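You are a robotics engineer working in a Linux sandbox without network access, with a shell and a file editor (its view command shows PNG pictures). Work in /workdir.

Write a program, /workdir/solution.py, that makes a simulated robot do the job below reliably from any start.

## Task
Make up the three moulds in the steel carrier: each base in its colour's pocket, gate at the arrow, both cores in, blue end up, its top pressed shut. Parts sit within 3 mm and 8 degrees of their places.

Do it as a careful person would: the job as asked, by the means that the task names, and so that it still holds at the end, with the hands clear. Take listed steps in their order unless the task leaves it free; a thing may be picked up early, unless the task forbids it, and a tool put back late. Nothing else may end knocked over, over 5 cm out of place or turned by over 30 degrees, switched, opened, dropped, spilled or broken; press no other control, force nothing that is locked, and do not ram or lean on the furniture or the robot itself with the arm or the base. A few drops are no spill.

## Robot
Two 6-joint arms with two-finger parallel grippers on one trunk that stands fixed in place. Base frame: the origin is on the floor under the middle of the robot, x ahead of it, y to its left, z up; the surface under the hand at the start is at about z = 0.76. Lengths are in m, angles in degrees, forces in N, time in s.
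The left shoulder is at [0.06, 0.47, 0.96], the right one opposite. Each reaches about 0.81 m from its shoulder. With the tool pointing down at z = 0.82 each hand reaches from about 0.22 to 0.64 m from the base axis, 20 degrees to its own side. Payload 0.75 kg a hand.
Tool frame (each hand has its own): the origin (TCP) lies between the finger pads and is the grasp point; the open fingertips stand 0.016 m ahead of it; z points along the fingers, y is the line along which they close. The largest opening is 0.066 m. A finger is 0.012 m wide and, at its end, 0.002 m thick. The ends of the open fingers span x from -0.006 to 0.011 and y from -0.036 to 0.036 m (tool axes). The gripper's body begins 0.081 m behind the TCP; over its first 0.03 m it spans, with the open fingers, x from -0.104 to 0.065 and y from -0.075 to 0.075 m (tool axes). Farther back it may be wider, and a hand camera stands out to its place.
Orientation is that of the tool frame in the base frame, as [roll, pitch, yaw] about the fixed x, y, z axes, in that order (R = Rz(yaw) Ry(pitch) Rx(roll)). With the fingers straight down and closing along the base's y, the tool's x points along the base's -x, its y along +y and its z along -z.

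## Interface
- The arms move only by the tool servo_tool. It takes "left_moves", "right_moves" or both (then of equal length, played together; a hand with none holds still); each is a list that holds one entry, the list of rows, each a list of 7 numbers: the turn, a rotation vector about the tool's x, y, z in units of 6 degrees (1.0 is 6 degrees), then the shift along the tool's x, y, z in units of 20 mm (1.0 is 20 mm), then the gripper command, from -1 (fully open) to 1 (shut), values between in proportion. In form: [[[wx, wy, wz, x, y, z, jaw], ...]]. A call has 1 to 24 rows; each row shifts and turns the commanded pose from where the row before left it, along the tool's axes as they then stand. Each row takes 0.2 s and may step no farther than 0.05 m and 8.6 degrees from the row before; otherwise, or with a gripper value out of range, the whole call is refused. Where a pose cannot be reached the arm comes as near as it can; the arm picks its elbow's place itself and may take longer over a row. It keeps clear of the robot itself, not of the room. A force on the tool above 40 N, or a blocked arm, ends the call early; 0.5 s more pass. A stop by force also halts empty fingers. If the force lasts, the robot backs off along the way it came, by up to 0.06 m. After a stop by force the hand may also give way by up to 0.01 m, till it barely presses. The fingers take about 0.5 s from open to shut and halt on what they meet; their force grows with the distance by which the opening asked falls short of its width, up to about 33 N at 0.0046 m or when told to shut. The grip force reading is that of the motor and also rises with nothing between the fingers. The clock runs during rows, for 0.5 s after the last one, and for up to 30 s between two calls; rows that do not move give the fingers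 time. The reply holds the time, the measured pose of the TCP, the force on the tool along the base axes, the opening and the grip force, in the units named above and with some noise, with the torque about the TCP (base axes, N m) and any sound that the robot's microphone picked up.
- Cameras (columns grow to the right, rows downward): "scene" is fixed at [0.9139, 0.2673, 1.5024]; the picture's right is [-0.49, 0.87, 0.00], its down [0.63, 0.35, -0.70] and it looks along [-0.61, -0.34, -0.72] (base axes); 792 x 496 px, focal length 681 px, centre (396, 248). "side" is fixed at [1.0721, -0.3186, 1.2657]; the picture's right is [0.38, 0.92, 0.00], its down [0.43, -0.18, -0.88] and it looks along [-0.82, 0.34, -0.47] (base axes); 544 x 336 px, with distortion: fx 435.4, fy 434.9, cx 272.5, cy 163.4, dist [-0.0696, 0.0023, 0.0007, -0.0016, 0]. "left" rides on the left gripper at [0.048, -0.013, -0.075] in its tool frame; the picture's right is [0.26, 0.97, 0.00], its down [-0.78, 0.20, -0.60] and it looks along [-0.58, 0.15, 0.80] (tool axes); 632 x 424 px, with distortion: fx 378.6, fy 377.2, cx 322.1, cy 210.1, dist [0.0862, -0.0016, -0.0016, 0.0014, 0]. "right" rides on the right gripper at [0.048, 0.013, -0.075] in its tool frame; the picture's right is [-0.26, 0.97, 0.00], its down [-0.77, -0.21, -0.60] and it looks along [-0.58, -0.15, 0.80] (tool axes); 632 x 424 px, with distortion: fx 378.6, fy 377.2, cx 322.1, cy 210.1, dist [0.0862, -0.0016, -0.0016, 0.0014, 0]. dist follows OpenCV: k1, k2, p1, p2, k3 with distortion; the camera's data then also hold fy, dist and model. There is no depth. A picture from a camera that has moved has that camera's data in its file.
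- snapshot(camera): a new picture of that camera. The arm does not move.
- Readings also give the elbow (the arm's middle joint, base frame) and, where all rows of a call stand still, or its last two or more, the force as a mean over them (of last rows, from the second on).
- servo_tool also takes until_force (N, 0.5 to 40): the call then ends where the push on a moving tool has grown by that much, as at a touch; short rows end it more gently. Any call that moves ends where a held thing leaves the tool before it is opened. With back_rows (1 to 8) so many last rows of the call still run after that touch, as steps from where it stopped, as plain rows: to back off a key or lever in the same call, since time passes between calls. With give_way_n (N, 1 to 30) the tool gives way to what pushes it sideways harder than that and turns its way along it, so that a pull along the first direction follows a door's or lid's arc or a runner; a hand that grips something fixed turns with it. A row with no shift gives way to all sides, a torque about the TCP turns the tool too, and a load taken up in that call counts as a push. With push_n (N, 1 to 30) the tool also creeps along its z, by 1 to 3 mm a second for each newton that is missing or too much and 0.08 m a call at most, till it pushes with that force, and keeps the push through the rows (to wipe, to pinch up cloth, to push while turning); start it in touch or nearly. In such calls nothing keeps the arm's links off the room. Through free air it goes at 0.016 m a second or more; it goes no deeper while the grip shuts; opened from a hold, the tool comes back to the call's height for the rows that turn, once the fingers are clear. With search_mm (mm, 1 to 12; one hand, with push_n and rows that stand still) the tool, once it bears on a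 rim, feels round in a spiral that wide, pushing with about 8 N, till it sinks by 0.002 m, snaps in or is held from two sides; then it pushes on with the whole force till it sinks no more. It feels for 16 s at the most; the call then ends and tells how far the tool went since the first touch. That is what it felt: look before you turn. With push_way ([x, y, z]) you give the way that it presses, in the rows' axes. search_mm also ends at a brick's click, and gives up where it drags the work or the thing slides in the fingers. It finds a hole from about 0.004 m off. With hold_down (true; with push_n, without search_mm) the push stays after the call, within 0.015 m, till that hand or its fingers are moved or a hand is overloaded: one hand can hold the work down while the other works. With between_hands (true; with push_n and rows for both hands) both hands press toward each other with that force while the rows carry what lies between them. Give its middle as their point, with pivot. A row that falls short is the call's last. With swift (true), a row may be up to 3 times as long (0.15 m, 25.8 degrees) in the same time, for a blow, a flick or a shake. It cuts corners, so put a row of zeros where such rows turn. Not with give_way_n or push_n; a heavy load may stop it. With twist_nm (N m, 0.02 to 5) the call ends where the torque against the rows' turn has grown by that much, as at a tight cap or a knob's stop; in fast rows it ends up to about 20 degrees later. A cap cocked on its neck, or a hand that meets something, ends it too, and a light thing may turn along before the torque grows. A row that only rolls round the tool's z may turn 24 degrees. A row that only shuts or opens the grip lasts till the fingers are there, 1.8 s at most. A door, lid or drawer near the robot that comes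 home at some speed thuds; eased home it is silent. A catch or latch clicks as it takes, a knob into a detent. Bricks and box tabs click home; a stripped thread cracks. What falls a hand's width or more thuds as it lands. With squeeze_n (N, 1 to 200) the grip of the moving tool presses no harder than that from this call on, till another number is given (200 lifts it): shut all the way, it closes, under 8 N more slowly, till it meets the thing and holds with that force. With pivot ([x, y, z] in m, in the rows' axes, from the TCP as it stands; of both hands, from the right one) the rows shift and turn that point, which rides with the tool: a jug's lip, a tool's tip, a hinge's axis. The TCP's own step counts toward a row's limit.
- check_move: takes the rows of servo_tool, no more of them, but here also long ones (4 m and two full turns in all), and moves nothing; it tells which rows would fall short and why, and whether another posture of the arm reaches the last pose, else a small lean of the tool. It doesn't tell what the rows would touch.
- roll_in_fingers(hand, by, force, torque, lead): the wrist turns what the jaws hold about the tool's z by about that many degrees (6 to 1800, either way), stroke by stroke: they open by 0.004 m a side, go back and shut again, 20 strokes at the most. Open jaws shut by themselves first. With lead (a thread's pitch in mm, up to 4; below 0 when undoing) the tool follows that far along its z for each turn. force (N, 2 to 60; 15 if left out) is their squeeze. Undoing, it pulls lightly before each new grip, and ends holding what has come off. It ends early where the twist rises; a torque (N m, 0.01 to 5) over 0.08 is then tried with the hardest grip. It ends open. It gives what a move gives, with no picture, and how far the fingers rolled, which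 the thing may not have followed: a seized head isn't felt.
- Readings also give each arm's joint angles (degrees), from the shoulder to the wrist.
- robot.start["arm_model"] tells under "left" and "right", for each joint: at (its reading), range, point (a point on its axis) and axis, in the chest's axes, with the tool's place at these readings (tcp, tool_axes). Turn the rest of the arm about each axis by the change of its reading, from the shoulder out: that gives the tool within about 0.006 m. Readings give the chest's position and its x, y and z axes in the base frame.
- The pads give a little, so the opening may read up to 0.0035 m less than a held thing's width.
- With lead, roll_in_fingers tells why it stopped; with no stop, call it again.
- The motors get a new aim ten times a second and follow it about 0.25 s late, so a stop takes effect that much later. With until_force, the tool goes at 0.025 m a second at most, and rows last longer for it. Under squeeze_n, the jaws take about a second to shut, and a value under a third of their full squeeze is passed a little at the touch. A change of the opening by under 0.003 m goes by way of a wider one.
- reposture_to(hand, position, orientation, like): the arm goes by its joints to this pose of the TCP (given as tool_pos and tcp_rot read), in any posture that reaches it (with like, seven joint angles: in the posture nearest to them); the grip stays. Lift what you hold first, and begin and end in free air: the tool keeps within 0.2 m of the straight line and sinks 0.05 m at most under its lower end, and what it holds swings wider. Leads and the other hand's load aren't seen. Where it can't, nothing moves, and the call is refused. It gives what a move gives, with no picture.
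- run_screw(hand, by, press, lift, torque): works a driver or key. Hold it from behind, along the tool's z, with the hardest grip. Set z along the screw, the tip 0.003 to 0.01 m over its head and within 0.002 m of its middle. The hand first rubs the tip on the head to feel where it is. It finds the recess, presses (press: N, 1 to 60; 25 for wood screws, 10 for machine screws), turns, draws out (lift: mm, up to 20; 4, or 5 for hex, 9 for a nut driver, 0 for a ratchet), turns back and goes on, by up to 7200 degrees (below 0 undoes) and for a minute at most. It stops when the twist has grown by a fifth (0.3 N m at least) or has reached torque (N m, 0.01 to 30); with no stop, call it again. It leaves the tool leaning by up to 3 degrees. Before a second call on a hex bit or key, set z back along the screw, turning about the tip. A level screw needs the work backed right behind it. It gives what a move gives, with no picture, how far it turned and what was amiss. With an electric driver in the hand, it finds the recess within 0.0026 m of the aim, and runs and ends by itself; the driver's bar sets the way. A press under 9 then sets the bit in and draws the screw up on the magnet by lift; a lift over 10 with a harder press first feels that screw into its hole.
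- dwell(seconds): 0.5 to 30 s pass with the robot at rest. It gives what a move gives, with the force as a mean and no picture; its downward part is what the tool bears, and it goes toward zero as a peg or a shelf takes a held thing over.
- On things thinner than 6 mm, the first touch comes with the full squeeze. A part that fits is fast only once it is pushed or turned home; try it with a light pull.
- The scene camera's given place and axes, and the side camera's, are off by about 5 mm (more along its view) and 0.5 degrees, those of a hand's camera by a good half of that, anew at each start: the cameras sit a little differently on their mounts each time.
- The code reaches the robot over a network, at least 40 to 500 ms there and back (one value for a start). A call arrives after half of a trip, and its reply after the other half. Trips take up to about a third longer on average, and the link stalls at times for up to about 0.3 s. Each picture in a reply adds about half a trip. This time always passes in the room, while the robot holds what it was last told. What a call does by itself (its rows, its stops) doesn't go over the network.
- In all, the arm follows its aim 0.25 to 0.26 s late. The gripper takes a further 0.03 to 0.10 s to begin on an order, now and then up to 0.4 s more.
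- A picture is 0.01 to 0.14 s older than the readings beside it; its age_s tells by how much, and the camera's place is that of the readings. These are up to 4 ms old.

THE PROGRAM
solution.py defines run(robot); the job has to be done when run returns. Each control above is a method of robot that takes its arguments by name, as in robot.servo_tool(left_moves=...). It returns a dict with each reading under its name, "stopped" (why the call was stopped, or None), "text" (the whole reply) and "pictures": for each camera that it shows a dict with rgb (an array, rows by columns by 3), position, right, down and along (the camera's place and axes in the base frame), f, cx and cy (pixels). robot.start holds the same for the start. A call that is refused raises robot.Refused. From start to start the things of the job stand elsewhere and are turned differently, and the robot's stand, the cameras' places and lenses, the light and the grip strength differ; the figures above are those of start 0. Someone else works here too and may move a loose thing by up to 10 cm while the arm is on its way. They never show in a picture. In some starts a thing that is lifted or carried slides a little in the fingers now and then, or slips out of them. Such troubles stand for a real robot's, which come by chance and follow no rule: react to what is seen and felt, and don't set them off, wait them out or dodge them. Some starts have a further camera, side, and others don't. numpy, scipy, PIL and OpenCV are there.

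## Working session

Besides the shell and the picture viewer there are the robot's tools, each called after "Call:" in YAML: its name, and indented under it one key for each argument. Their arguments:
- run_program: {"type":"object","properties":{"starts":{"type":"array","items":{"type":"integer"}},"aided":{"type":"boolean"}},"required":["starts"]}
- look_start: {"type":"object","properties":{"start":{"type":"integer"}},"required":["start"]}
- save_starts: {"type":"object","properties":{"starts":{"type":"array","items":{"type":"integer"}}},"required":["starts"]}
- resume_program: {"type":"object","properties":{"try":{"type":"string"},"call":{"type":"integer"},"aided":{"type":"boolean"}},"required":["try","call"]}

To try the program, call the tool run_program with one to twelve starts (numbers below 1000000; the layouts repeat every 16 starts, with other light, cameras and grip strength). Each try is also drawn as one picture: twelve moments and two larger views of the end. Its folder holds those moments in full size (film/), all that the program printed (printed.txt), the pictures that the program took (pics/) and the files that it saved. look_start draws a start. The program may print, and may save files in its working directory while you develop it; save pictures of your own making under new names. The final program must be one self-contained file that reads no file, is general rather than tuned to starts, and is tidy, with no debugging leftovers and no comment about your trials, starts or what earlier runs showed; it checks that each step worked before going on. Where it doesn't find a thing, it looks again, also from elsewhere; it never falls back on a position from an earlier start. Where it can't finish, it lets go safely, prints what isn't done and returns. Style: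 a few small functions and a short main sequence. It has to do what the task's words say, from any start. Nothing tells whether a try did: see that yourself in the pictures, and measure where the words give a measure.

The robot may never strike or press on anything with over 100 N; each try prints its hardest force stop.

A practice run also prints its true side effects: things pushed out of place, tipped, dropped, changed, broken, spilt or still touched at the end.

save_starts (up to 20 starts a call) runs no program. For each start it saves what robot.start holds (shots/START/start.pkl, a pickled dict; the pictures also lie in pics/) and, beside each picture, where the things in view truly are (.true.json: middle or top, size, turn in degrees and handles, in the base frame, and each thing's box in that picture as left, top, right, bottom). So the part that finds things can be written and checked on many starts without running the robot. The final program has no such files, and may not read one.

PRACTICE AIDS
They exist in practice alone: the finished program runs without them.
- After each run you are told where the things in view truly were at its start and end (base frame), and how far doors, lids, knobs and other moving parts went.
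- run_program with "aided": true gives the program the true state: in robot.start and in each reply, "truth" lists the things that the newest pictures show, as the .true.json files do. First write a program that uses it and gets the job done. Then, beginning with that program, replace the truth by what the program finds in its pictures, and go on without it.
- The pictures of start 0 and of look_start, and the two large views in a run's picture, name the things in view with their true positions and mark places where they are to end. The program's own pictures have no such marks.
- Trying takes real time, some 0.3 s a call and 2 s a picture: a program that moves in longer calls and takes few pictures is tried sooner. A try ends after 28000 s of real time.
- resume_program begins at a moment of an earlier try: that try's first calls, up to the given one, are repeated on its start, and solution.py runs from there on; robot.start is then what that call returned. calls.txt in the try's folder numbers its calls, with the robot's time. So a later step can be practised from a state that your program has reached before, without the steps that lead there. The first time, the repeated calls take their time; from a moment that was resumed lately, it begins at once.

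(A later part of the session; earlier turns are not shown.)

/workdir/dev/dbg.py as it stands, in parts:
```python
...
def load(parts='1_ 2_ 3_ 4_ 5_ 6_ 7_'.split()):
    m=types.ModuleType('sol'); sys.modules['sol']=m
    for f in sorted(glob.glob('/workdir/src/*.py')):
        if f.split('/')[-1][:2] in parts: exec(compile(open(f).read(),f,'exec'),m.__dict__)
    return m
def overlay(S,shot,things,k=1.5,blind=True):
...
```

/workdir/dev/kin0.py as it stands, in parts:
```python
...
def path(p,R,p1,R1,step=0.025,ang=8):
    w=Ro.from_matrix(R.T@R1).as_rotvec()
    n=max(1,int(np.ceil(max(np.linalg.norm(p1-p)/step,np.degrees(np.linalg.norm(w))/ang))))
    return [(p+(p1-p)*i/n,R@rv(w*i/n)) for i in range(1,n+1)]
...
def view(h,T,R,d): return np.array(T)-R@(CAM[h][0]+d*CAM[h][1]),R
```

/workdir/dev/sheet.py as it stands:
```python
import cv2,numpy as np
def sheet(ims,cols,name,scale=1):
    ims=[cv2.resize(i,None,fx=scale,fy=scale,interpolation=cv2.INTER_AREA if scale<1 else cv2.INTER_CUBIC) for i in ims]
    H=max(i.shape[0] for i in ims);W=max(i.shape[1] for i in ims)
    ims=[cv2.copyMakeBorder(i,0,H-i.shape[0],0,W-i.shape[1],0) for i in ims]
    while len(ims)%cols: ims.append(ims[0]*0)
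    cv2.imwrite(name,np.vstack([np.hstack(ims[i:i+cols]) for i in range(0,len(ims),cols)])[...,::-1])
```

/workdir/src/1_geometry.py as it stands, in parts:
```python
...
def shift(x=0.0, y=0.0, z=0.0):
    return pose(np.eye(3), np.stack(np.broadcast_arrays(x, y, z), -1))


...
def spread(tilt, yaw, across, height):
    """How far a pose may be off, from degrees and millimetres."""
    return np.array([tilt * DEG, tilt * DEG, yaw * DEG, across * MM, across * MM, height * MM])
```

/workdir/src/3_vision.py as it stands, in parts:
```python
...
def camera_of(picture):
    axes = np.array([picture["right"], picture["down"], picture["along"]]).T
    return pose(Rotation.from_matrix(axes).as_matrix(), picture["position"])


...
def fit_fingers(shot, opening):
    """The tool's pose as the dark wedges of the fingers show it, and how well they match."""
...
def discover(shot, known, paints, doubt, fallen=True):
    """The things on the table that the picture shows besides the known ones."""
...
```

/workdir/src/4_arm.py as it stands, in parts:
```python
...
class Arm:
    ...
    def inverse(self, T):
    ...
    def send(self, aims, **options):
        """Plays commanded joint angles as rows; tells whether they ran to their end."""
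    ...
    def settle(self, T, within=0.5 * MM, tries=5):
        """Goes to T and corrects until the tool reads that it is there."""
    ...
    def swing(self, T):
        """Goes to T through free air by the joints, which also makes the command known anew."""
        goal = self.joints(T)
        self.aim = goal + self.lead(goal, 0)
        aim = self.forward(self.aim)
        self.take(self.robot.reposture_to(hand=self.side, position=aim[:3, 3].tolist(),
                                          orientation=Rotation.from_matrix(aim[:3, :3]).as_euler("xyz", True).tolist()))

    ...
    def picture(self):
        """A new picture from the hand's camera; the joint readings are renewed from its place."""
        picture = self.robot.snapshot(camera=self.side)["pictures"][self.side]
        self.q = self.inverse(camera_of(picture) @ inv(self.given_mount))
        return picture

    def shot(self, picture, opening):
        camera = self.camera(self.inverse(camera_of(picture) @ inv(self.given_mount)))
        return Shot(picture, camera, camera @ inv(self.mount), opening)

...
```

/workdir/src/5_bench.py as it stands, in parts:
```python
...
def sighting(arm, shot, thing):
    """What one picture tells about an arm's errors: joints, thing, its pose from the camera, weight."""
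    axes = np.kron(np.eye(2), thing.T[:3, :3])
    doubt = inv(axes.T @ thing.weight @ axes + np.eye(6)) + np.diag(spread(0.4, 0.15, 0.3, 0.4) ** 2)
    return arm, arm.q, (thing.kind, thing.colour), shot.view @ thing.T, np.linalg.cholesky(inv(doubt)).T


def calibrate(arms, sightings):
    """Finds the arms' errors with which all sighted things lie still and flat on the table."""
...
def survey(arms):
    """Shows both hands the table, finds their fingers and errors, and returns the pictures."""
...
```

```bash
cd /workdir; head -60 runs/006_start3/log.txt | cut -c1-170; python3 - <<'E'
import pickle,glob,numpy as np
np.set_printoptions(precision=2,suppress=True,linewidth=200)
L=sum([pickle.load(open(f,'rb')) for f in glob.glob('runs/006_*/settle.pkl')],[])
for i in range(4):
    E=np.array([l[4] for l in L if l[3]==i]); Q=np.array([l[5] for l in L if l[3]==i]); print(i,np.sqrt((E**2).mean(0)),np.sqrt((Q**2).mean(0)),np.percentile(np.hypot(E[:,0],E[:,1]),[25,50,75,90]))
E
```

```text
l 0 0 0 [-0.21 -0.32 -0.53] [-0.08 -0.03  0.17  0.09 -0.28 -0.13] [ 0.09  3.49  4.6   0.01 -8.03  0.32]
l 0 0 1 [-0.93  0.14 -1.24] [-0.06  0.15  0.02 -0.    0.13 -0.04] [ 0.08  0.03 -0.17 -0.09  0.28  0.13]
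l 0 0 2 [ 0.8  -1.13  0.5 ] [-0.03  0.1  -0.28 -0.07  0.05  0.12] [ 0.06 -0.15 -0.02  0.   -0.13  0.04]
l 0 0 3 [ 0.81 -0.21 -0.71] [ 0.04  0.07  0.03  0.   -0.31  0.04] [ 0.03 -0.1   0.28  0.07 -0.05 -0.12]
l 0 1 0 [-1.17  0.73 -2.04] [-0.1   0.29 -0.04  0.22  0.32 -0.13] [-0.2   0.92  0.02 -0.   -0.73 -0.2 ]
l 0 1 1 [-0.32  0.06 -2.01] [-0.08  0.22  0.07  0.16 -0.15 -0.1 ] [ 0.1  -0.29  0.04 -0.22 -0.32  0.13]
l 0 1 2 [-0.03 -0.13 -0.2 ] [-0.07  0.02  0.    0.14 -0.03  0.03] [ 0.08 -0.22 -0.07 -0.16  0.15  0.1 ]
l 0 1 3 [ 0.58 -0.43  0.51] [-0.02  0.03 -0.17  0.04  0.07  0.13] [ 0.07 -0.02 -0.   -0.14  0.03 -0.03]
l 0 2 0 [0.88 0.47 0.58] [ 0.16 -0.18  0.18 -0.13 -0.34  0.04] [ 0.19  0.83  0.43 -0.04 -1.19  0.03]
l 0 2 1 [1.25 0.98 0.25] [ 0.15 -0.13  0.17  0.13 -0.34 -0.01] [-0.16  0.18 -0.18  0.13  0.34 -0.04]
l 0 2 2 [-1.4 -0.2 -0.9] [ 0.08  0.    0.2  -0.54 -0.06  0.27] [-0.15  0.13 -0.17 -0.13  0.34  0.01]
l 0 2 3 [-1.08 -0.2   0.04] [-0.06  0.05 -0.09 -0.11  0.35  0.03] [-0.08 -0.   -0.2   0.54  0.06 -0.27]
l 1 0 0 [0.01 0.2  1.4 ] [ 0.02 -0.12 -0.06 -0.01  0.18 -0.2 ] [ 0.09  2.03  5.5   0.07 -7.53 -0.24]
l 1 0 1 [ 0.12  0.4  -0.3 ] [ 0.04 -0.04  0.14  0.   -0.11  0.2 ] [-0.02  0.12  0.06  0.01 -0.18  0.2 ]
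l 1 0 2 [ 1.29  0.51 -0.45] [ 0.03  0.39 -0.64  0.28  0.52 -0.25] [-0.04  0.04 -0.14 -0.    0.11 -0.2 ]
l 1 0 3 [ 0.91 -0.3  -0.41] [ 0.02  0.4  -0.66  0.06  0.47 -0.21] [-0.03 -0.39  0.64 -0.28 -0.52  0.25]
l 1 1 0 [-0.96  0.86 -3.6 ] [-0.04  0.1   0.54  0.1  -0.44  0.03] [ 0.05  0.13  1.26 -0.06 -1.6   0.28]
l 1 1 1 [-0.67 -0.41  3.33] [-0.08 -0.62  0.49  0.   -0.31  0.03] [ 0.04 -0.1  -0.54 -0.1   0.44 -0.03]
l 1 1 2 [-0.35  0.36 -1.77] [ 0.02  0.04  0.28 -0.05 -0.27  0.14] [ 0.08  0.62 -0.49 -0.    0.31 -0.03]
l 1 1 3 [ 0.53  0.97 -0.2 ] [ 0.08  0.09 -0.13  0.1   0.22  0.28] [-0.02 -0.04 -0.28  0.05  0.27 -0.14]
l 1 2 0 [-0.07  1.15 -0.41] [ 0.02  0.05 -0.01  0.18  0.22 -0.26] [-0.01  0.33  0.93 -0.1  -1.44 -0.21]
l 1 2 1 [-0.62  1.05 -4.37] [ 0.02  0.14  0.62  0.05 -0.65  0.04] [-0.02 -0.05  0.01 -0.18 -0.22  0.26]
l 1 2 2 [-1.52 -0.06 -0.43] [-0.02 -0.23  0.51 -0.26 -0.3   0.11] [-0.02 -0.14 -0.62 -0.05  0.65 -0.04]
l 1 2 3 [-0.65  0.35  1.44] [-0.   -0.34  0.35 -0.04 -0.1   0.07] [ 0.02  0.23 -0.51  0.26  0.3  -0.11]
l 2 0 0 [-1.26  1.46 -3.72] [ 0.02  0.08  0.58 -0.14 -0.22  0.12] [-0.02  1.42  6.48  0.21 -7.75 -0.38]
l 2 0 1 [0.73 0.02 1.25] [-0.01 -0.   -0.24  0.22  0.19 -0.03] [-0.02 -0.08 -0.58  0.14  0.22 -0.12]
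l 2 0 2 [-0.48  0.8   0.25] [-0.05 -0.21  0.35  0.16 -0.07 -0.58] [ 0.01  0.    0.24 -0.22 -0.19  0.03]
l 2 0 3 [-0.64 -0.72  0.92] [-0.01 -0.03 -0.11 -0.23  0.08  0.13] [ 0.05  0.21 -0.35 -0.16  0.07  0.58]
l 2 1 0 [0.59 0.59 0.95] [ 0.02 -0.05 -0.08  0.18  0.19 -0.37] [ 0.    0.15  1.46  0.23 -1.54 -0.14]
l 2 1 1 [ 0.49  0.69 -0.04] [ 0.03  0.04 -0.06  0.14  0.15 -0.06] [-0.02  0.05  0.08 -0.18 -0.19  0.37]
l 2 1 2 [ 0.39  0.79 -0.44] [ 0.03  0.02  0.05  0.14  0.06 -0.07] [-0.03 -0.04  0.06 -0.14 -0.15  0.06]
l 2 1 3 [-0.89  0.15 -2.99] [-0.    0.3   0.02 -0.18 -0.02 -0.15] [-0.03 -0.02 -0.05 -0.14 -0.06  0.07]
l 2 2 0 [-0.5  -0.7   1.15] [ 0.01  0.04 -0.29 -0.25  0.27  0.26] [-0.01  0.28  0.44  0.18 -1.02  0.13]
l 2 2 1 [ 0.78  0.42 -0.94] [ 0.    0.22 -0.24  0.25  0.17  0.24] [-0.01 -0.04  0.29  0.25 -0.27 -0.26]
l 2 2 2 [ 0.18  0.7  -1.22] [ 0.04  0.23 -0.2   0.05  0.28 -0.19] [-0.   -0.22  0.24 -0.25 -0.17 -0.24]
l 2 2 3 [-0.39 -0.6   0.44] [ 0.01  0.   -0.09 -0.21  0.03 -0.16] [-0.04 -0.23  0.2  -0.05 -0.28  0.19]
l 3 0 0 [ 1.02  0.76 -1.59] [ 0.08  0.25 -0.16  0.13  0.06 -0.25] [-0.03  2.37  5.54  1.14 -6.81 -2.33]
l 3 0 1 [ 0.32  0.74 -2.16] [ 0.1   0.19  0.02 -0.09 -0.05  0.11] [-0.08 -0.25  0.16 -0.13 -0.06  0.25]
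l 3 0 2 [-2.23  1.1  -2.21] [-0.11  0.15  0.05 -0.06  0.54  0.12] [-0.1  -0.19 -0.02  0.09  0.05 -0.11]
l 3 0 3 [ 0.93 -0.85  1.95] [ 0.03  0.02 -0.4  -0.06  0.15  0.11] [ 0.11 -0.15 -0.05  0.06 -0.54 -0.12]
l 3 1 0 [0.06 0.1  0.49] [ 0.06 -0.12  0.11 -0.17 -0.11  0.32] [-0.05  0.58  0.84  0.22 -1.13 -0.48]
l 3 1 1 [-0.36 -0.39 -1.06] [-0.08  0.14 -0.04  0.11 -0.01 -0.06] [-0.06  0.12 -0.11  0.17  0.11 -0.32]
l 3 1 2 [-0.36 -0.5   0.05] [-0.08  0.05 -0.1   0.07  0.09  0.09] [ 0.08 -0.14  0.04 -0.11  0.01  0.06]
l 3 1 3 [ 0.16 -0.99  1.38] [-0.03 -0.07 -0.12 -0.04 -0.05 -0.15] [ 0.08 -0.05  0.1  -0.07 -0.09 -0.09]
l 3 2 0 [ 2.07  1.64 -1.19] [ 0.28  0.24 -0.25 -0.11  0.1   0.56] [ 0.29  0.65  0.61  0.15 -1.04  0.06]
l 3 2 1 [ 0.25  1.46 -2.11] [ 0.09  0.05  0.32  0.1  -0.22  0.07] [-0.28 -0.24  0.25  0.11 -0.1  -0.56]
l 3 2 2 [ 0.75 -0.66  3.69] [-0.   -0.12 -0.48 -0.02  0.44 -0.14] [-0.09 -0.05 -0.32 -0.1   0.22 -0.07]
l 3 2 3 [ 0.26 -0.77  0.3 ] [-0.02  0.22 -0.5  -0.09  0.34 -0.22] [ 0.    0.12  0.48  0.02 -0.44  0.14]
l 4 0 0 [-1.64 -1.08  2.62] [-0.13 -0.42  0.15 -0.28  0.05 -0.06] [-0.38  3.7   4.01 -0.33 -7.5  -0.06]
l 4 0 1 [-0.55  1.13 -1.23] [ 0.03  0.02  0.24  0.05 -0.07  0.34] [ 0.13  0.42 -0.15  0.28 -0.05  0.06]
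l 4 0 2 [-0.15  1.23 -1.13] [ 0.08  0.04  0.17  0.05 -0.03  0.29] [-0.03 -0.02 -0.24 -0.05  0.07 -0.34]
l 4 0 3 [ 0.07  1.13 -1.02] [ 0.12  0.04  0.16 -0.03 -0.07  0.07] [-0.08 -0.04 -0.17 -0.05  0.03 -0.29]
l 4 1 0 [-0.18  0.29 -1.18] [ 0.01  0.13  0.04 -0.01 -0.04 -0.09] [-0.2   0.73  0.27  0.04 -1.12 -0.16]
l 4 1 1 [-0.49 -0.11 -1.4 ] [-0.08  0.2  -0.03  0.07  0.03  0.07] [-0.01 -0.13 -0.04  0.01  0.04  0.09]
l 4 1 2 [0.53 0.02 0.22] [ 0.02 -0.1   0.12  0.08 -0.25  0.07] [ 0.08 -0.2   0.03 -0.07 -0.03 -0.07]
l 4 1 3 [ 0.44 -0.18  0.64] [ 0.03 -0.15  0.12 -0.01 -0.26 -0.28] [-0.02  0.1  -0.12 -0.08  0.25 -0.07]
l 4 2 0 [ 0.09 -0.03 -0.16] [ 0.03  0.22 -0.35 -0.07  0.46  0.02] [ 0.03  0.9   0.34  0.01 -0.95  0.33]
l 4 2 1 [ 0.43 -0.29 -0.34] [ 0.    0.02  0.04  0.03 -0.22 -0.07] [-0.03 -0.22  0.35  0.07 -0.46 -0.02]
l 4 2 2 [-0.78  1.19 -0.76] [ 0.02 -0.17  0.46  0.03 -0.32 -0.06] [-0.   -0.02 -0.04 -0.03  0.22  0.07]
l 4 2 3 [0.69 0.42 1.13] [ 0.03 -0.17  0.05  0.19 -0.04 -0.01] [-0.02  0.17 -0.46 -0.03  0.32  0.06]
0 [0.94 0.87 1.56] [0.09 0.18 0.31 0.16 0.28 0.19] [0.6  0.98 1.53 1.97]
1 [0.72 0.76 1.46] [0.08 0.16 0.25 0.14 0.24 0.19] [0.52 0.79 1.16 1.61]
2 [0.83 0.84 1.37] [0.07 0.17 0.29 0.14 0.25 0.17] [0.55 0.89 1.39 1.92]
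3 [0.7  0.78 1.22] [0.07 0.15 0.24 0.13 0.22 0.18] [0.64 0.9  1.19 1.46]
```

View /workdir/runs/006_start11/film.png

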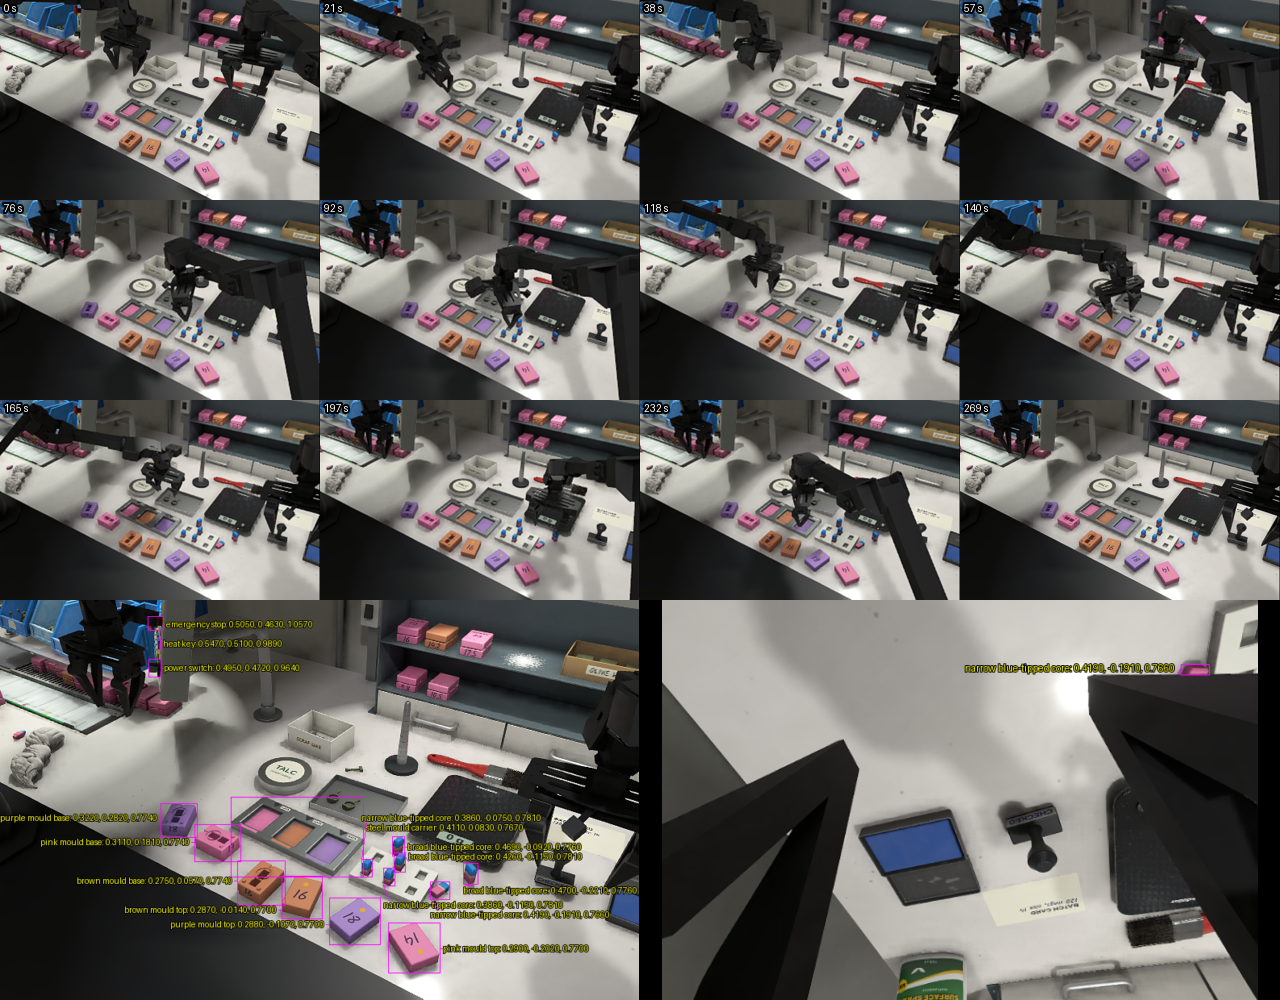

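```bash
cd /workdir; python3 - <<'E'
import pickle,glob,numpy as np
import matplotlib; matplotlib.use('Agg'); import matplotlib.pyplot as plt
L=pickle.load(open('runs/006_start3/settle.pkl','rb'))[:48]
fig,ax=plt.subplots(6,1,figsize=(14,10))
for j in range(6):
    ax[j].plot([np.degrees(l[7][j]-l[9][j]) for l in L],'o-',label='q-goal'); ax[j].plot([np.degrees(l[8][j]-l[9][j]) for l in L],'x-',label='aim-goal'); ax[j].grid(); ax[j].set_xticks(range(0,48,4))
plt.tight_layout(); plt.savefig('v/z.png',dpi=80)
E
head -c 1500 runs/006_start3/calls.txt | tail -c 900
```

```text
.6 s snapshot
32 73.2 s servo_tool
33 73.4 s snapshot
34 78.5 s servo_tool
35 78.6 s snapshot
36 84.7 s servo_tool
37 90.1 s servo_tool
38 92.4 s servo_tool
39 92.5 s snapshot
40 95.8 s servo_tool
41 95.9 s snapshot
42 101.2 s servo_tool
43 101.4 s snapshot
44 105.3 s servo_tool
45 109.8 s servo_tool
46 111.3 s servo_tool
47 112.3 s servo_tool
48 113.4 s servo_tool
49 114.5 s servo_tool
50 115.5 s servo_tool
51 116.6 s servo_tool
52 117.7 s servo_tool
53 118.7 s servo_tool
54 119.8 s servo_tool
55 120.9 s servo_tool
56 121.9 s servo_tool
57 123.0 s servo_tool
58 125.2 s servo_tool
59 126.7 s servo_tool
60 127.8 s servo_tool
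61 128.8 s servo_tool
62 129.9 s servo_tool
63 130.9 s servo_tool
64 132.0 s servo_tool
65 133.1 s servo_tool
66 134.2 s servo_tool
67 135.2 s servo_tool
68 136.3 s servo_tool
69 137.3 s servo_tool
70 138.4 s servo_tool
71 141.9 s servo_tool
72 143.3 s servo_tool
73 1Traceback (most recent call last):
  File "<stdin>", line 2, in <module>
ModuleNotFoundError: No module named 'matplotlib'
```

View /workdir/v/z.png

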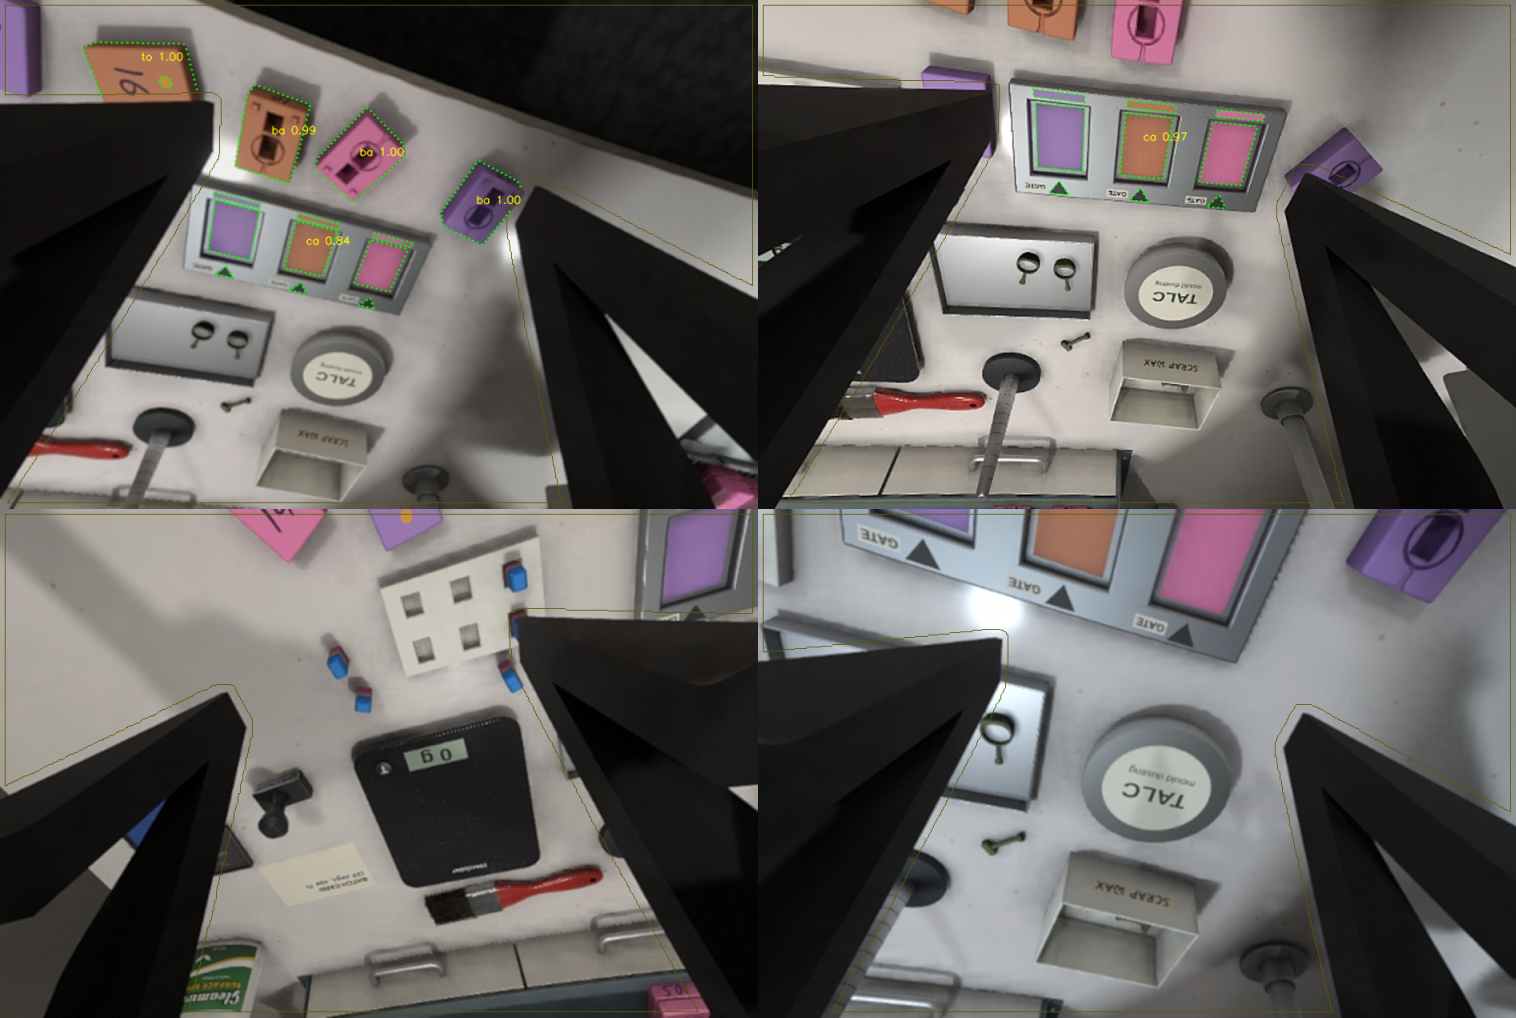

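```bash
cd /workdir; cat > solution.py <<'E'
import sys;sys.path.insert(0,'/workdir/dev')
import dbg,pickle,numpy as np,time
S=dbg.load()
np.set_printoptions(precision=2,suppress=True,linewidth=200,floatmode='fixed',sign=' ')
def run(robot):
    f=open('log.txt','w')
    a=S.Arm(robot,'left'); T=S.shift(0.45,0.1,0.87)@S.DOWN
    a.swing(S.shift(z=0.05)@T); a.go(T); q0=a.q; a0=a.aim
    def p(tag): print(tag,np.degrees(a.aim-a0),np.degrees(a.q-q0),a.reply['left_joint angles'],file=f)
    for i in range(6): a.send([a.aim]); p('z')
    for i in range(3): a.picture(); p('p')
    for j,st in((2,.2),(4,.15),(1,.4),(0,.1)):
        for d in [1]*4+[-1]*8+[1]*5:
            a.send([a.aim+np.eye(6)[j]*d*st*S.DEG]); p(j)
E
```

```text
(no output)
```

Call:
run_program:
  starts: [3]

```text
start 3: the program ran to its end; ended at 68 s after 79 calls; force stops 0; side effects: none; picture: runs/007_start3/film.png
truly, at the start (base frame, m): steel mould carrier middle [0.422, 0.131, 0.767], turned -91.0 degrees; pink mould base middle [0.324, 0.158, 0.774], turned 165.0 degrees; broad blue-tipped core middle [0.426, -0.075, 0.781], turned -90.0 degrees; narrow blue-tipped core middle [0.386, -0.075, 0.781], turned -90.0 degrees; brown mould base middle [0.319, 0.01, 0.774], turned -77.0 degrees; broad blue-tipped core middle [0.471, -0.088, 0.776], turned -71.0 degrees; narrow blue-tipped core middle [0.317, -0.066, 0.776], turned -75.0 degrees; purple mould base middle [0.279, 0.327, 0.774], turned -62.0 degrees; broad blue-tipped core middle [0.414, -0.229, 0.776], turned -79.0 degrees; narrow blue-tipped core middle [0.455, -0.22, 0.776], turned 156.0 degrees; pink mould top middle [0.289, -0.234, 0.77], turned 121.0 degrees; brown mould top middle [0.239,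 -0.024, 0.77], turned 8.0 degrees; purple mould top middle [0.306, -0.146, 0.77], turned -81.0 degrees; core stand middle [0.406, -0.115, 0.767], turned -90.0 degrees; bench scale tare button middle [0.534, -0.225, 0.779], slid to -0.0 (shut 0.0, open 0.002); wax ring middle [0.541, 0.04, 0.767], turned -104.0 degrees
truly, at the end (base frame, m): steel mould carrier middle [0.422, 0.131, 0.767], turned -91.0 degrees; pink mould base middle [0.324, 0.158, 0.774], turned 165.0 degrees; broad blue-tipped core middle [0.426, -0.075, 0.781], turned -90.0 degrees; narrow blue-tipped core middle [0.386, -0.075, 0.781], turned -90.0 degrees; brown mould base middle [0.319, 0.01, 0.774], turned -77.0 degrees; broad blue-tipped core middle [0.471, -0.088, 0.776], turned -71.0 degrees; narrow blue-tipped core middle [0.317, -0.066, 0.776], turned -75.0 degrees; purple mould base middle [0.279, 0.327, 0.774], turned -62.0 degrees; broad blue-tipped core middle [0.414, -0.229, 0.776], turned -79.0 degrees; narrow blue-tipped core middle [0.455, -0.22, 0.776], turned 156.0 degrees; pink mould top middle [0.289, -0.234, 0.77], turned 121.0 degrees; brown mould top middle [0.239, -0.024, 0.77], turned 8.0 degrees; purple mould top middle [0.306, -0.146, 0.77], turned -81.0 degrees; wax ring middle [0.546, 0.081, 0.767], turned -82.0 degrees; wax ring middle [0.541, 0.04, 0.767], turned -104.0 degrees; talc tin lid middle [0.545, 0.2, 0.778], turned -90.0 degrees
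truly, parts that move: bench scale tare button slides from 0 (shut) to 2 (open) mm: -0 at the start, -0 to -0 on the way, -0 at the end
```

```bash
cd /workdir; python3 - <<'E'
import re
for l in open('runs/007_start3/log.txt'):
    g=re.findall(r'\[(.*?)\]',l); t=l[0]
    a=g[0].split()[int(t)] if t.isdigit() else ''
    print(t,a.rjust(5),'|',g[1],'|',g[2] if not t.isdigit() else '')
E
```

```text
z       | -0.03  0.05 -0.01  0.08  0.03 -0.04 | 43.3, 42.3, 0.0, 61.4, 0.1, 76.2, 43.2
z       | -0.02  0.02  0.12  0.08 -0.07 -0.04 | 43.3, 42.3, 0.0, 61.5, 0.1, 76.2, 43.2
z       | -0.02  0.00  0.21  0.08 -0.14 -0.04 | 43.3, 42.3, 0.0, 61.5, 0.1, 76.1, 43.2
z       |  0.02  0.08  0.12  0.00 -0.06  0.02 | 43.3, 42.3, 0.0, 61.5, 0.1, 76.1, 43.2
z       |  0.03  0.08  0.18  0.00 -0.12  0.03 | 43.3, 42.3, 0.0, 61.5, 0.1, 76.1, 43.2
z       |  0.00  0.12  0.16  0.08 -0.06 -0.02 | 43.3, 42.4, 0.0, 61.5, 0.1, 76.1, 43.2
p       |  0.02  0.04  0.28  0.04 -0.14 -0.01 | 43.3, 42.4, 0.0, 61.5, 0.1, 76.1, 43.2
p       |  0.02  0.04  0.27  0.04 -0.12 -0.01 | 43.3, 42.4, 0.0, 61.5, 0.1, 76.1, 43.2
p       |  0.02  0.05  0.28  0.05 -0.13 -0.01 | 43.3, 42.4, 0.0, 61.5, 0.1, 76.1, 43.2
2  0.20 |  0.04  0.21  0.15  0.01 -0.07  0.03 | 
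2  0.40 |  0.04  0.06  0.87  0.01 -0.51  0.04 | 
2  0.60 |  0.03  0.09  1.17  0.02 -0.56  0.03 | 
2  0.80 |  0.07  0.13  1.19 -0.05 -0.53  0.08 | 
2  0.60 |  0.09  0.19  1.14 -0.11 -0.33  0.13 | 
2  0.40 |  0.07  0.19  1.15  0.03 -0.35  0.17 | 
2  0.20 |  0.08  0.21  1.12  0.03 -0.34  0.17 | 
2  0.00 |  0.06  0.33  0.48  0.03  0.04  0.15 | 
2 -0.20 |  0.06  0.35  0.43  0.08 -0.43  0.14 | 
2 -0.40 |  0.06  0.36  0.45  0.08 -0.46  0.14 | 
2 -0.60 |  0.06  0.35  0.38  0.08 -0.38  0.14 | 
2 -0.80 |  0.06  0.36  0.33  0.08 -0.33  0.14 | 
2 -0.60 |  0.05  0.40  0.24  0.08 -0.29  0.13 | 
2 -0.40 |  0.05  0.36  0.31  0.15 -0.40  0.11 | 
2 -0.20 |  0.05  0.36  0.31  0.15 -0.40  0.11 | 
2  0.00 |  0.08  0.41  0.29  0.09 -0.07  0.16 | 
2  0.20 |  0.04  0.42  0.29  0.17 -0.01  0.10 | 
4  0.15 |  0.04  0.40  0.38  0.17 -0.08  0.10 | 
4  0.30 |  0.06  0.42  0.80  0.10 -0.31  0.13 | 
4  0.45 |  0.07  0.42  0.78  0.05  0.21  0.16 | 
4  0.60 |  0.06  0.43  0.74  0.05  0.24  0.15 | 
4  0.45 |  0.07  0.45  0.71  0.05  0.25  0.16 | 
4  0.30 |  0.04  0.45  0.58  0.12  0.31  0.12 | 
4  0.15 |  0.04  0.49  0.53  0.10 -0.25  0.12 | 
4  0.00 |  0.04  0.47  0.61  0.10 -0.30  0.12 | 
4 -0.15 |  0.04  0.48  0.62  0.10 -0.33  0.12 | 
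4 -0.30 |  0.07  0.55  0.52  0.03 -0.22  0.16 | 
4 -0.45 |  0.04  0.55  0.55  0.08 -0.76  0.12 | 
4 -0.60 |  0.05  0.54  0.59  0.08 -0.78  0.13 | 
4 -0.45 |  0.05  0.56  0.61  0.08 -0.81  0.13 | 
4 -0.30 |  0.02  0.59  0.58  0.16 -0.75  0.08 | 
4 -0.15 |  0.06  0.61  1.09  0.10 -0.92  0.13 | 
4  0.00 |  0.06  0.62  1.04  0.17 -0.82  0.12 | 
4  0.15 |  0.03  0.62  1.04  0.04 -0.38  0.12 | 
1  0.40 |  0.04  0.60  1.04  0.11 -0.45  0.12 | 
1  0.80 |  0.05  0.94  0.90  0.13 -0.22  0.13 | 
1  1.20 |  0.03  1.28  0.87  0.14 -0.25  0.11 | 
1  1.60 |  0.03  1.87  0.72  0.08 -0.19  0.14 | 
1  1.20 |  0.06  1.77  0.64  0.01  0.07  0.18 | 
1  0.80 |  0.06  1.80  0.62  0.01 -0.08  0.18 | 
1  0.40 |  0.06  1.79  0.61  0.01 -0.07  0.18 | 
1  0.00 |  0.05  1.82  0.54  0.01  0.11  0.17 | 
1 -0.40 |  0.04  1.75  0.65  0.23 -0.00  0.10 | 
1 -0.80 |  0.06  1.73  0.66 -0.06  0.02  0.20 | 
1 -1.20 |  0.06  1.30  0.66  0.06 -0.27  0.16 | 
1 -1.60 |  0.05  1.18  0.62  0.06  0.04  0.15 | 
1 -1.20 |  0.05  0.87  0.61 -0.03 -0.29  0.26 | 
1 -0.80 |  0.06  0.85  0.63 -0.03 -0.27  0.27 | 
1 -0.40 |  0.07  0.86  0.59 -0.03 -0.24  0.28 | 
1  0.00 |  0.06  0.88  0.70  0.05 -0.31  0.26 | 
1  0.40 |  0.05  0.85  0.95  0.12 -0.60  0.23 | 
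0  0.10 |  0.06  0.87  0.96 -0.03 -0.63  0.18 | 
0  0.20 |  0.18  0.86  0.98 -0.03 -0.64  0.09 | 
0  0.30 |  0.21  0.92  0.92 -0.10 -0.55  0.14 | 
0  0.40 |  0.32  0.90  0.92 -0.10 -0.55  0.06 | 
0  0.30 |  0.34  0.92  0.89 -0.10 -0.39  0.07 | 
0  0.20 |  0.33  0.86  1.00 -0.03 -0.52  0.04 | 
0  0.10 |  0.32  0.87  0.96 -0.03 -0.49  0.04 | 
0  0.00 |  0.22  0.86  0.98 -0.03 -0.49 -0.07 | 
0 -0.10 |  0.11  0.89  0.94 -0.03 -0.49 -0.18 | 
0 -0.20 | -0.04  0.89  0.91  0.11 -0.46 -0.16 | 
0 -0.30 | -0.13  0.84  0.97  0.11 -0.48 -0.16 | 
0 -0.40 | -0.23  0.91  0.82  0.11 -0.40 -0.16 | 
0 -0.30 | -0.24  0.92  0.79  0.11 -0.37 -0.16 | 
0 -0.20 | -0.25  0.94  0.76  0.11 -0.35 -0.17 | 
0 -0.10 | -0.21  0.96  0.72  0.12 -0.34 -0.03 | 
0  0.00 | -0.12  1.01  0.67  0.12 -0.33  0.05 | 
0  0.10 |  0.08  0.96  0.76 -0.03 -0.37  0.10 | 
```

```bash
cd /workdir; cat > dev/t3.py <<'E'
import sys;sys.path.insert(0,'/workdir/dev')
import dbg,pickle,numpy as np,time,glob
from sheet import sheet
S=dbg.load(); np.set_printoptions(precision=1,suppress=True,linewidth=200)
for f in sorted(glob.glob(sys.argv[1]+'/survey.pkl')):
    d=pickle.load(open(f,'rb'))
    class R: start=d['start']
    A={h:S.Arm(R,h) for h in('left','right')}; si=[]; ims=[]; M={h:[] for h in A}
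    for h,p in d['pics']:
        a=A[h]; a.q=a.inverse(S.camera_of(p)@S.inv(a.given_mount)); shot=a.shot(p,0.066); tool,sc=S.fit_fingers(shot,0.066)
        if sc>0.8: M[h].append(S.log(S.inv(shot.view@tool)@S.inv(a.given_mount))); a.mount=S.exp(np.median(M[h],0))@a.given_mount
        F=S.discover(shot,[],S.POCKETS,S.spread(4,20,20,20),False); si+=[S.sighting(a,shot,t) for t in F]; ims.append(dbg.overlay(S,shot,F,1))
    t0=time.time(); r=S.calibrate(list(A.values()),si); n=len(si); r=r[:6*n].reshape(n,6)
    print(f,n,[sum(s[0] is a for s in si) for a in A.values()],'rms',np.sqrt((r**2).mean(0)),abs(r).max(),time.time()-t0)
    for h,a in A.items(): print('  ',h,len(M[h]),np.std(M[h],0)[3:]*1000,a.errors*np.r_[[57.3]*12,[1000]*6])
    if f.split('/')[1].endswith(sys.argv[2]): sheet(ims,6,'v/z.png',0.45)
E
python3 dev/t3.py 'runs/006*' t11
```

```text
runs/006_start0/survey.pkl 39 [22, 17] rms [ 6.9 12.9 30.4 62.4  6.   7.1] 389.5523450232718 1.2947392463684082
   left 6 [0. 0. 0.] [ 1.8 -0.   0.3 -2.1  2.1 -4.4  0.   0.2 -0.  -0.2 -0.5 -0.1 -2.6  3.4  3.9  0.2  1.7 -0. ]
   right 5 [0. 0. 0.] [ 0.9  0.1 -0.2  0.4 -2.5  0.8 -0.  -0.2 -0.1 -0.2 -0.2  0.  -3.6  0.4  1.5 -0.2 -1.7  0.8]
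runs/006_start11/survey.pkl 24 [15, 9] rms [17.   2.  45.2 39.6 48.4 69. ] 338.2470209366029 1.1826701164245605
   left 9 [0. 0. 0.] [-0.2 -0.2  0.4 -0.4  0.8  0.7  0.2 -0.3  0.9 -0.2 -0.1  0.   2.3  0.8 -0.5  0.1  1.3 -0.7]
   right 6 [0. 0. 0.] [ 1.4  0.1 -0.3 -2.9  1.5  1.  -1.2 -0.1 -0.5  0.2 -0.3  0.  -4.   0.3 -0.1 -0.1 -1.3  0.6]
runs/006_start3/survey.pkl 26 [15, 11] rms [0.3 0.4 0.3 0.5 0.3 0.8] 3.05371038354841 1.33323335647583
   left 9 [0. 0. 0.] [ 0.9 -0.2 -0.  -2.7 -1.   0.5 -0.2  0.5  0.  -0.2 -0.2  0.   1.1 -1.4 -2.1  0.1  1.3  0.1]
   right 7 [0. 0. 0.] [-0.2  0.5 -1.1  0.2  0.2  1.8 -0.2 -0.2  0.1 -0.1  0.1  0.  -0.2  3.3 -2.9 -0.1 -1.3  1.1]
runs/006_start9/survey.pkl 33 [16, 17] rms [0.6 0.5 0.3 0.5 0.4 0.9] 2.577332391599408 1.5460286140441895
   left 8 [0.  0.  0.1] [-2.   0.7 -0.7  5.1 -0.4 -4.6  0.3 -1.3  0.2 -0.2 -0.2 -0.1  1.9  0.2  0.6 -0.3  0.5 -0.1]
   right 6 [0.  0.  0.1] [-1.2  0.2 -0.1  2.3  1.6  1.4 -0.1 -0.6  0.2 -0.2 -0.   0.   1.6  1.1 -5.9  0.3 -0.5  2. ]
```

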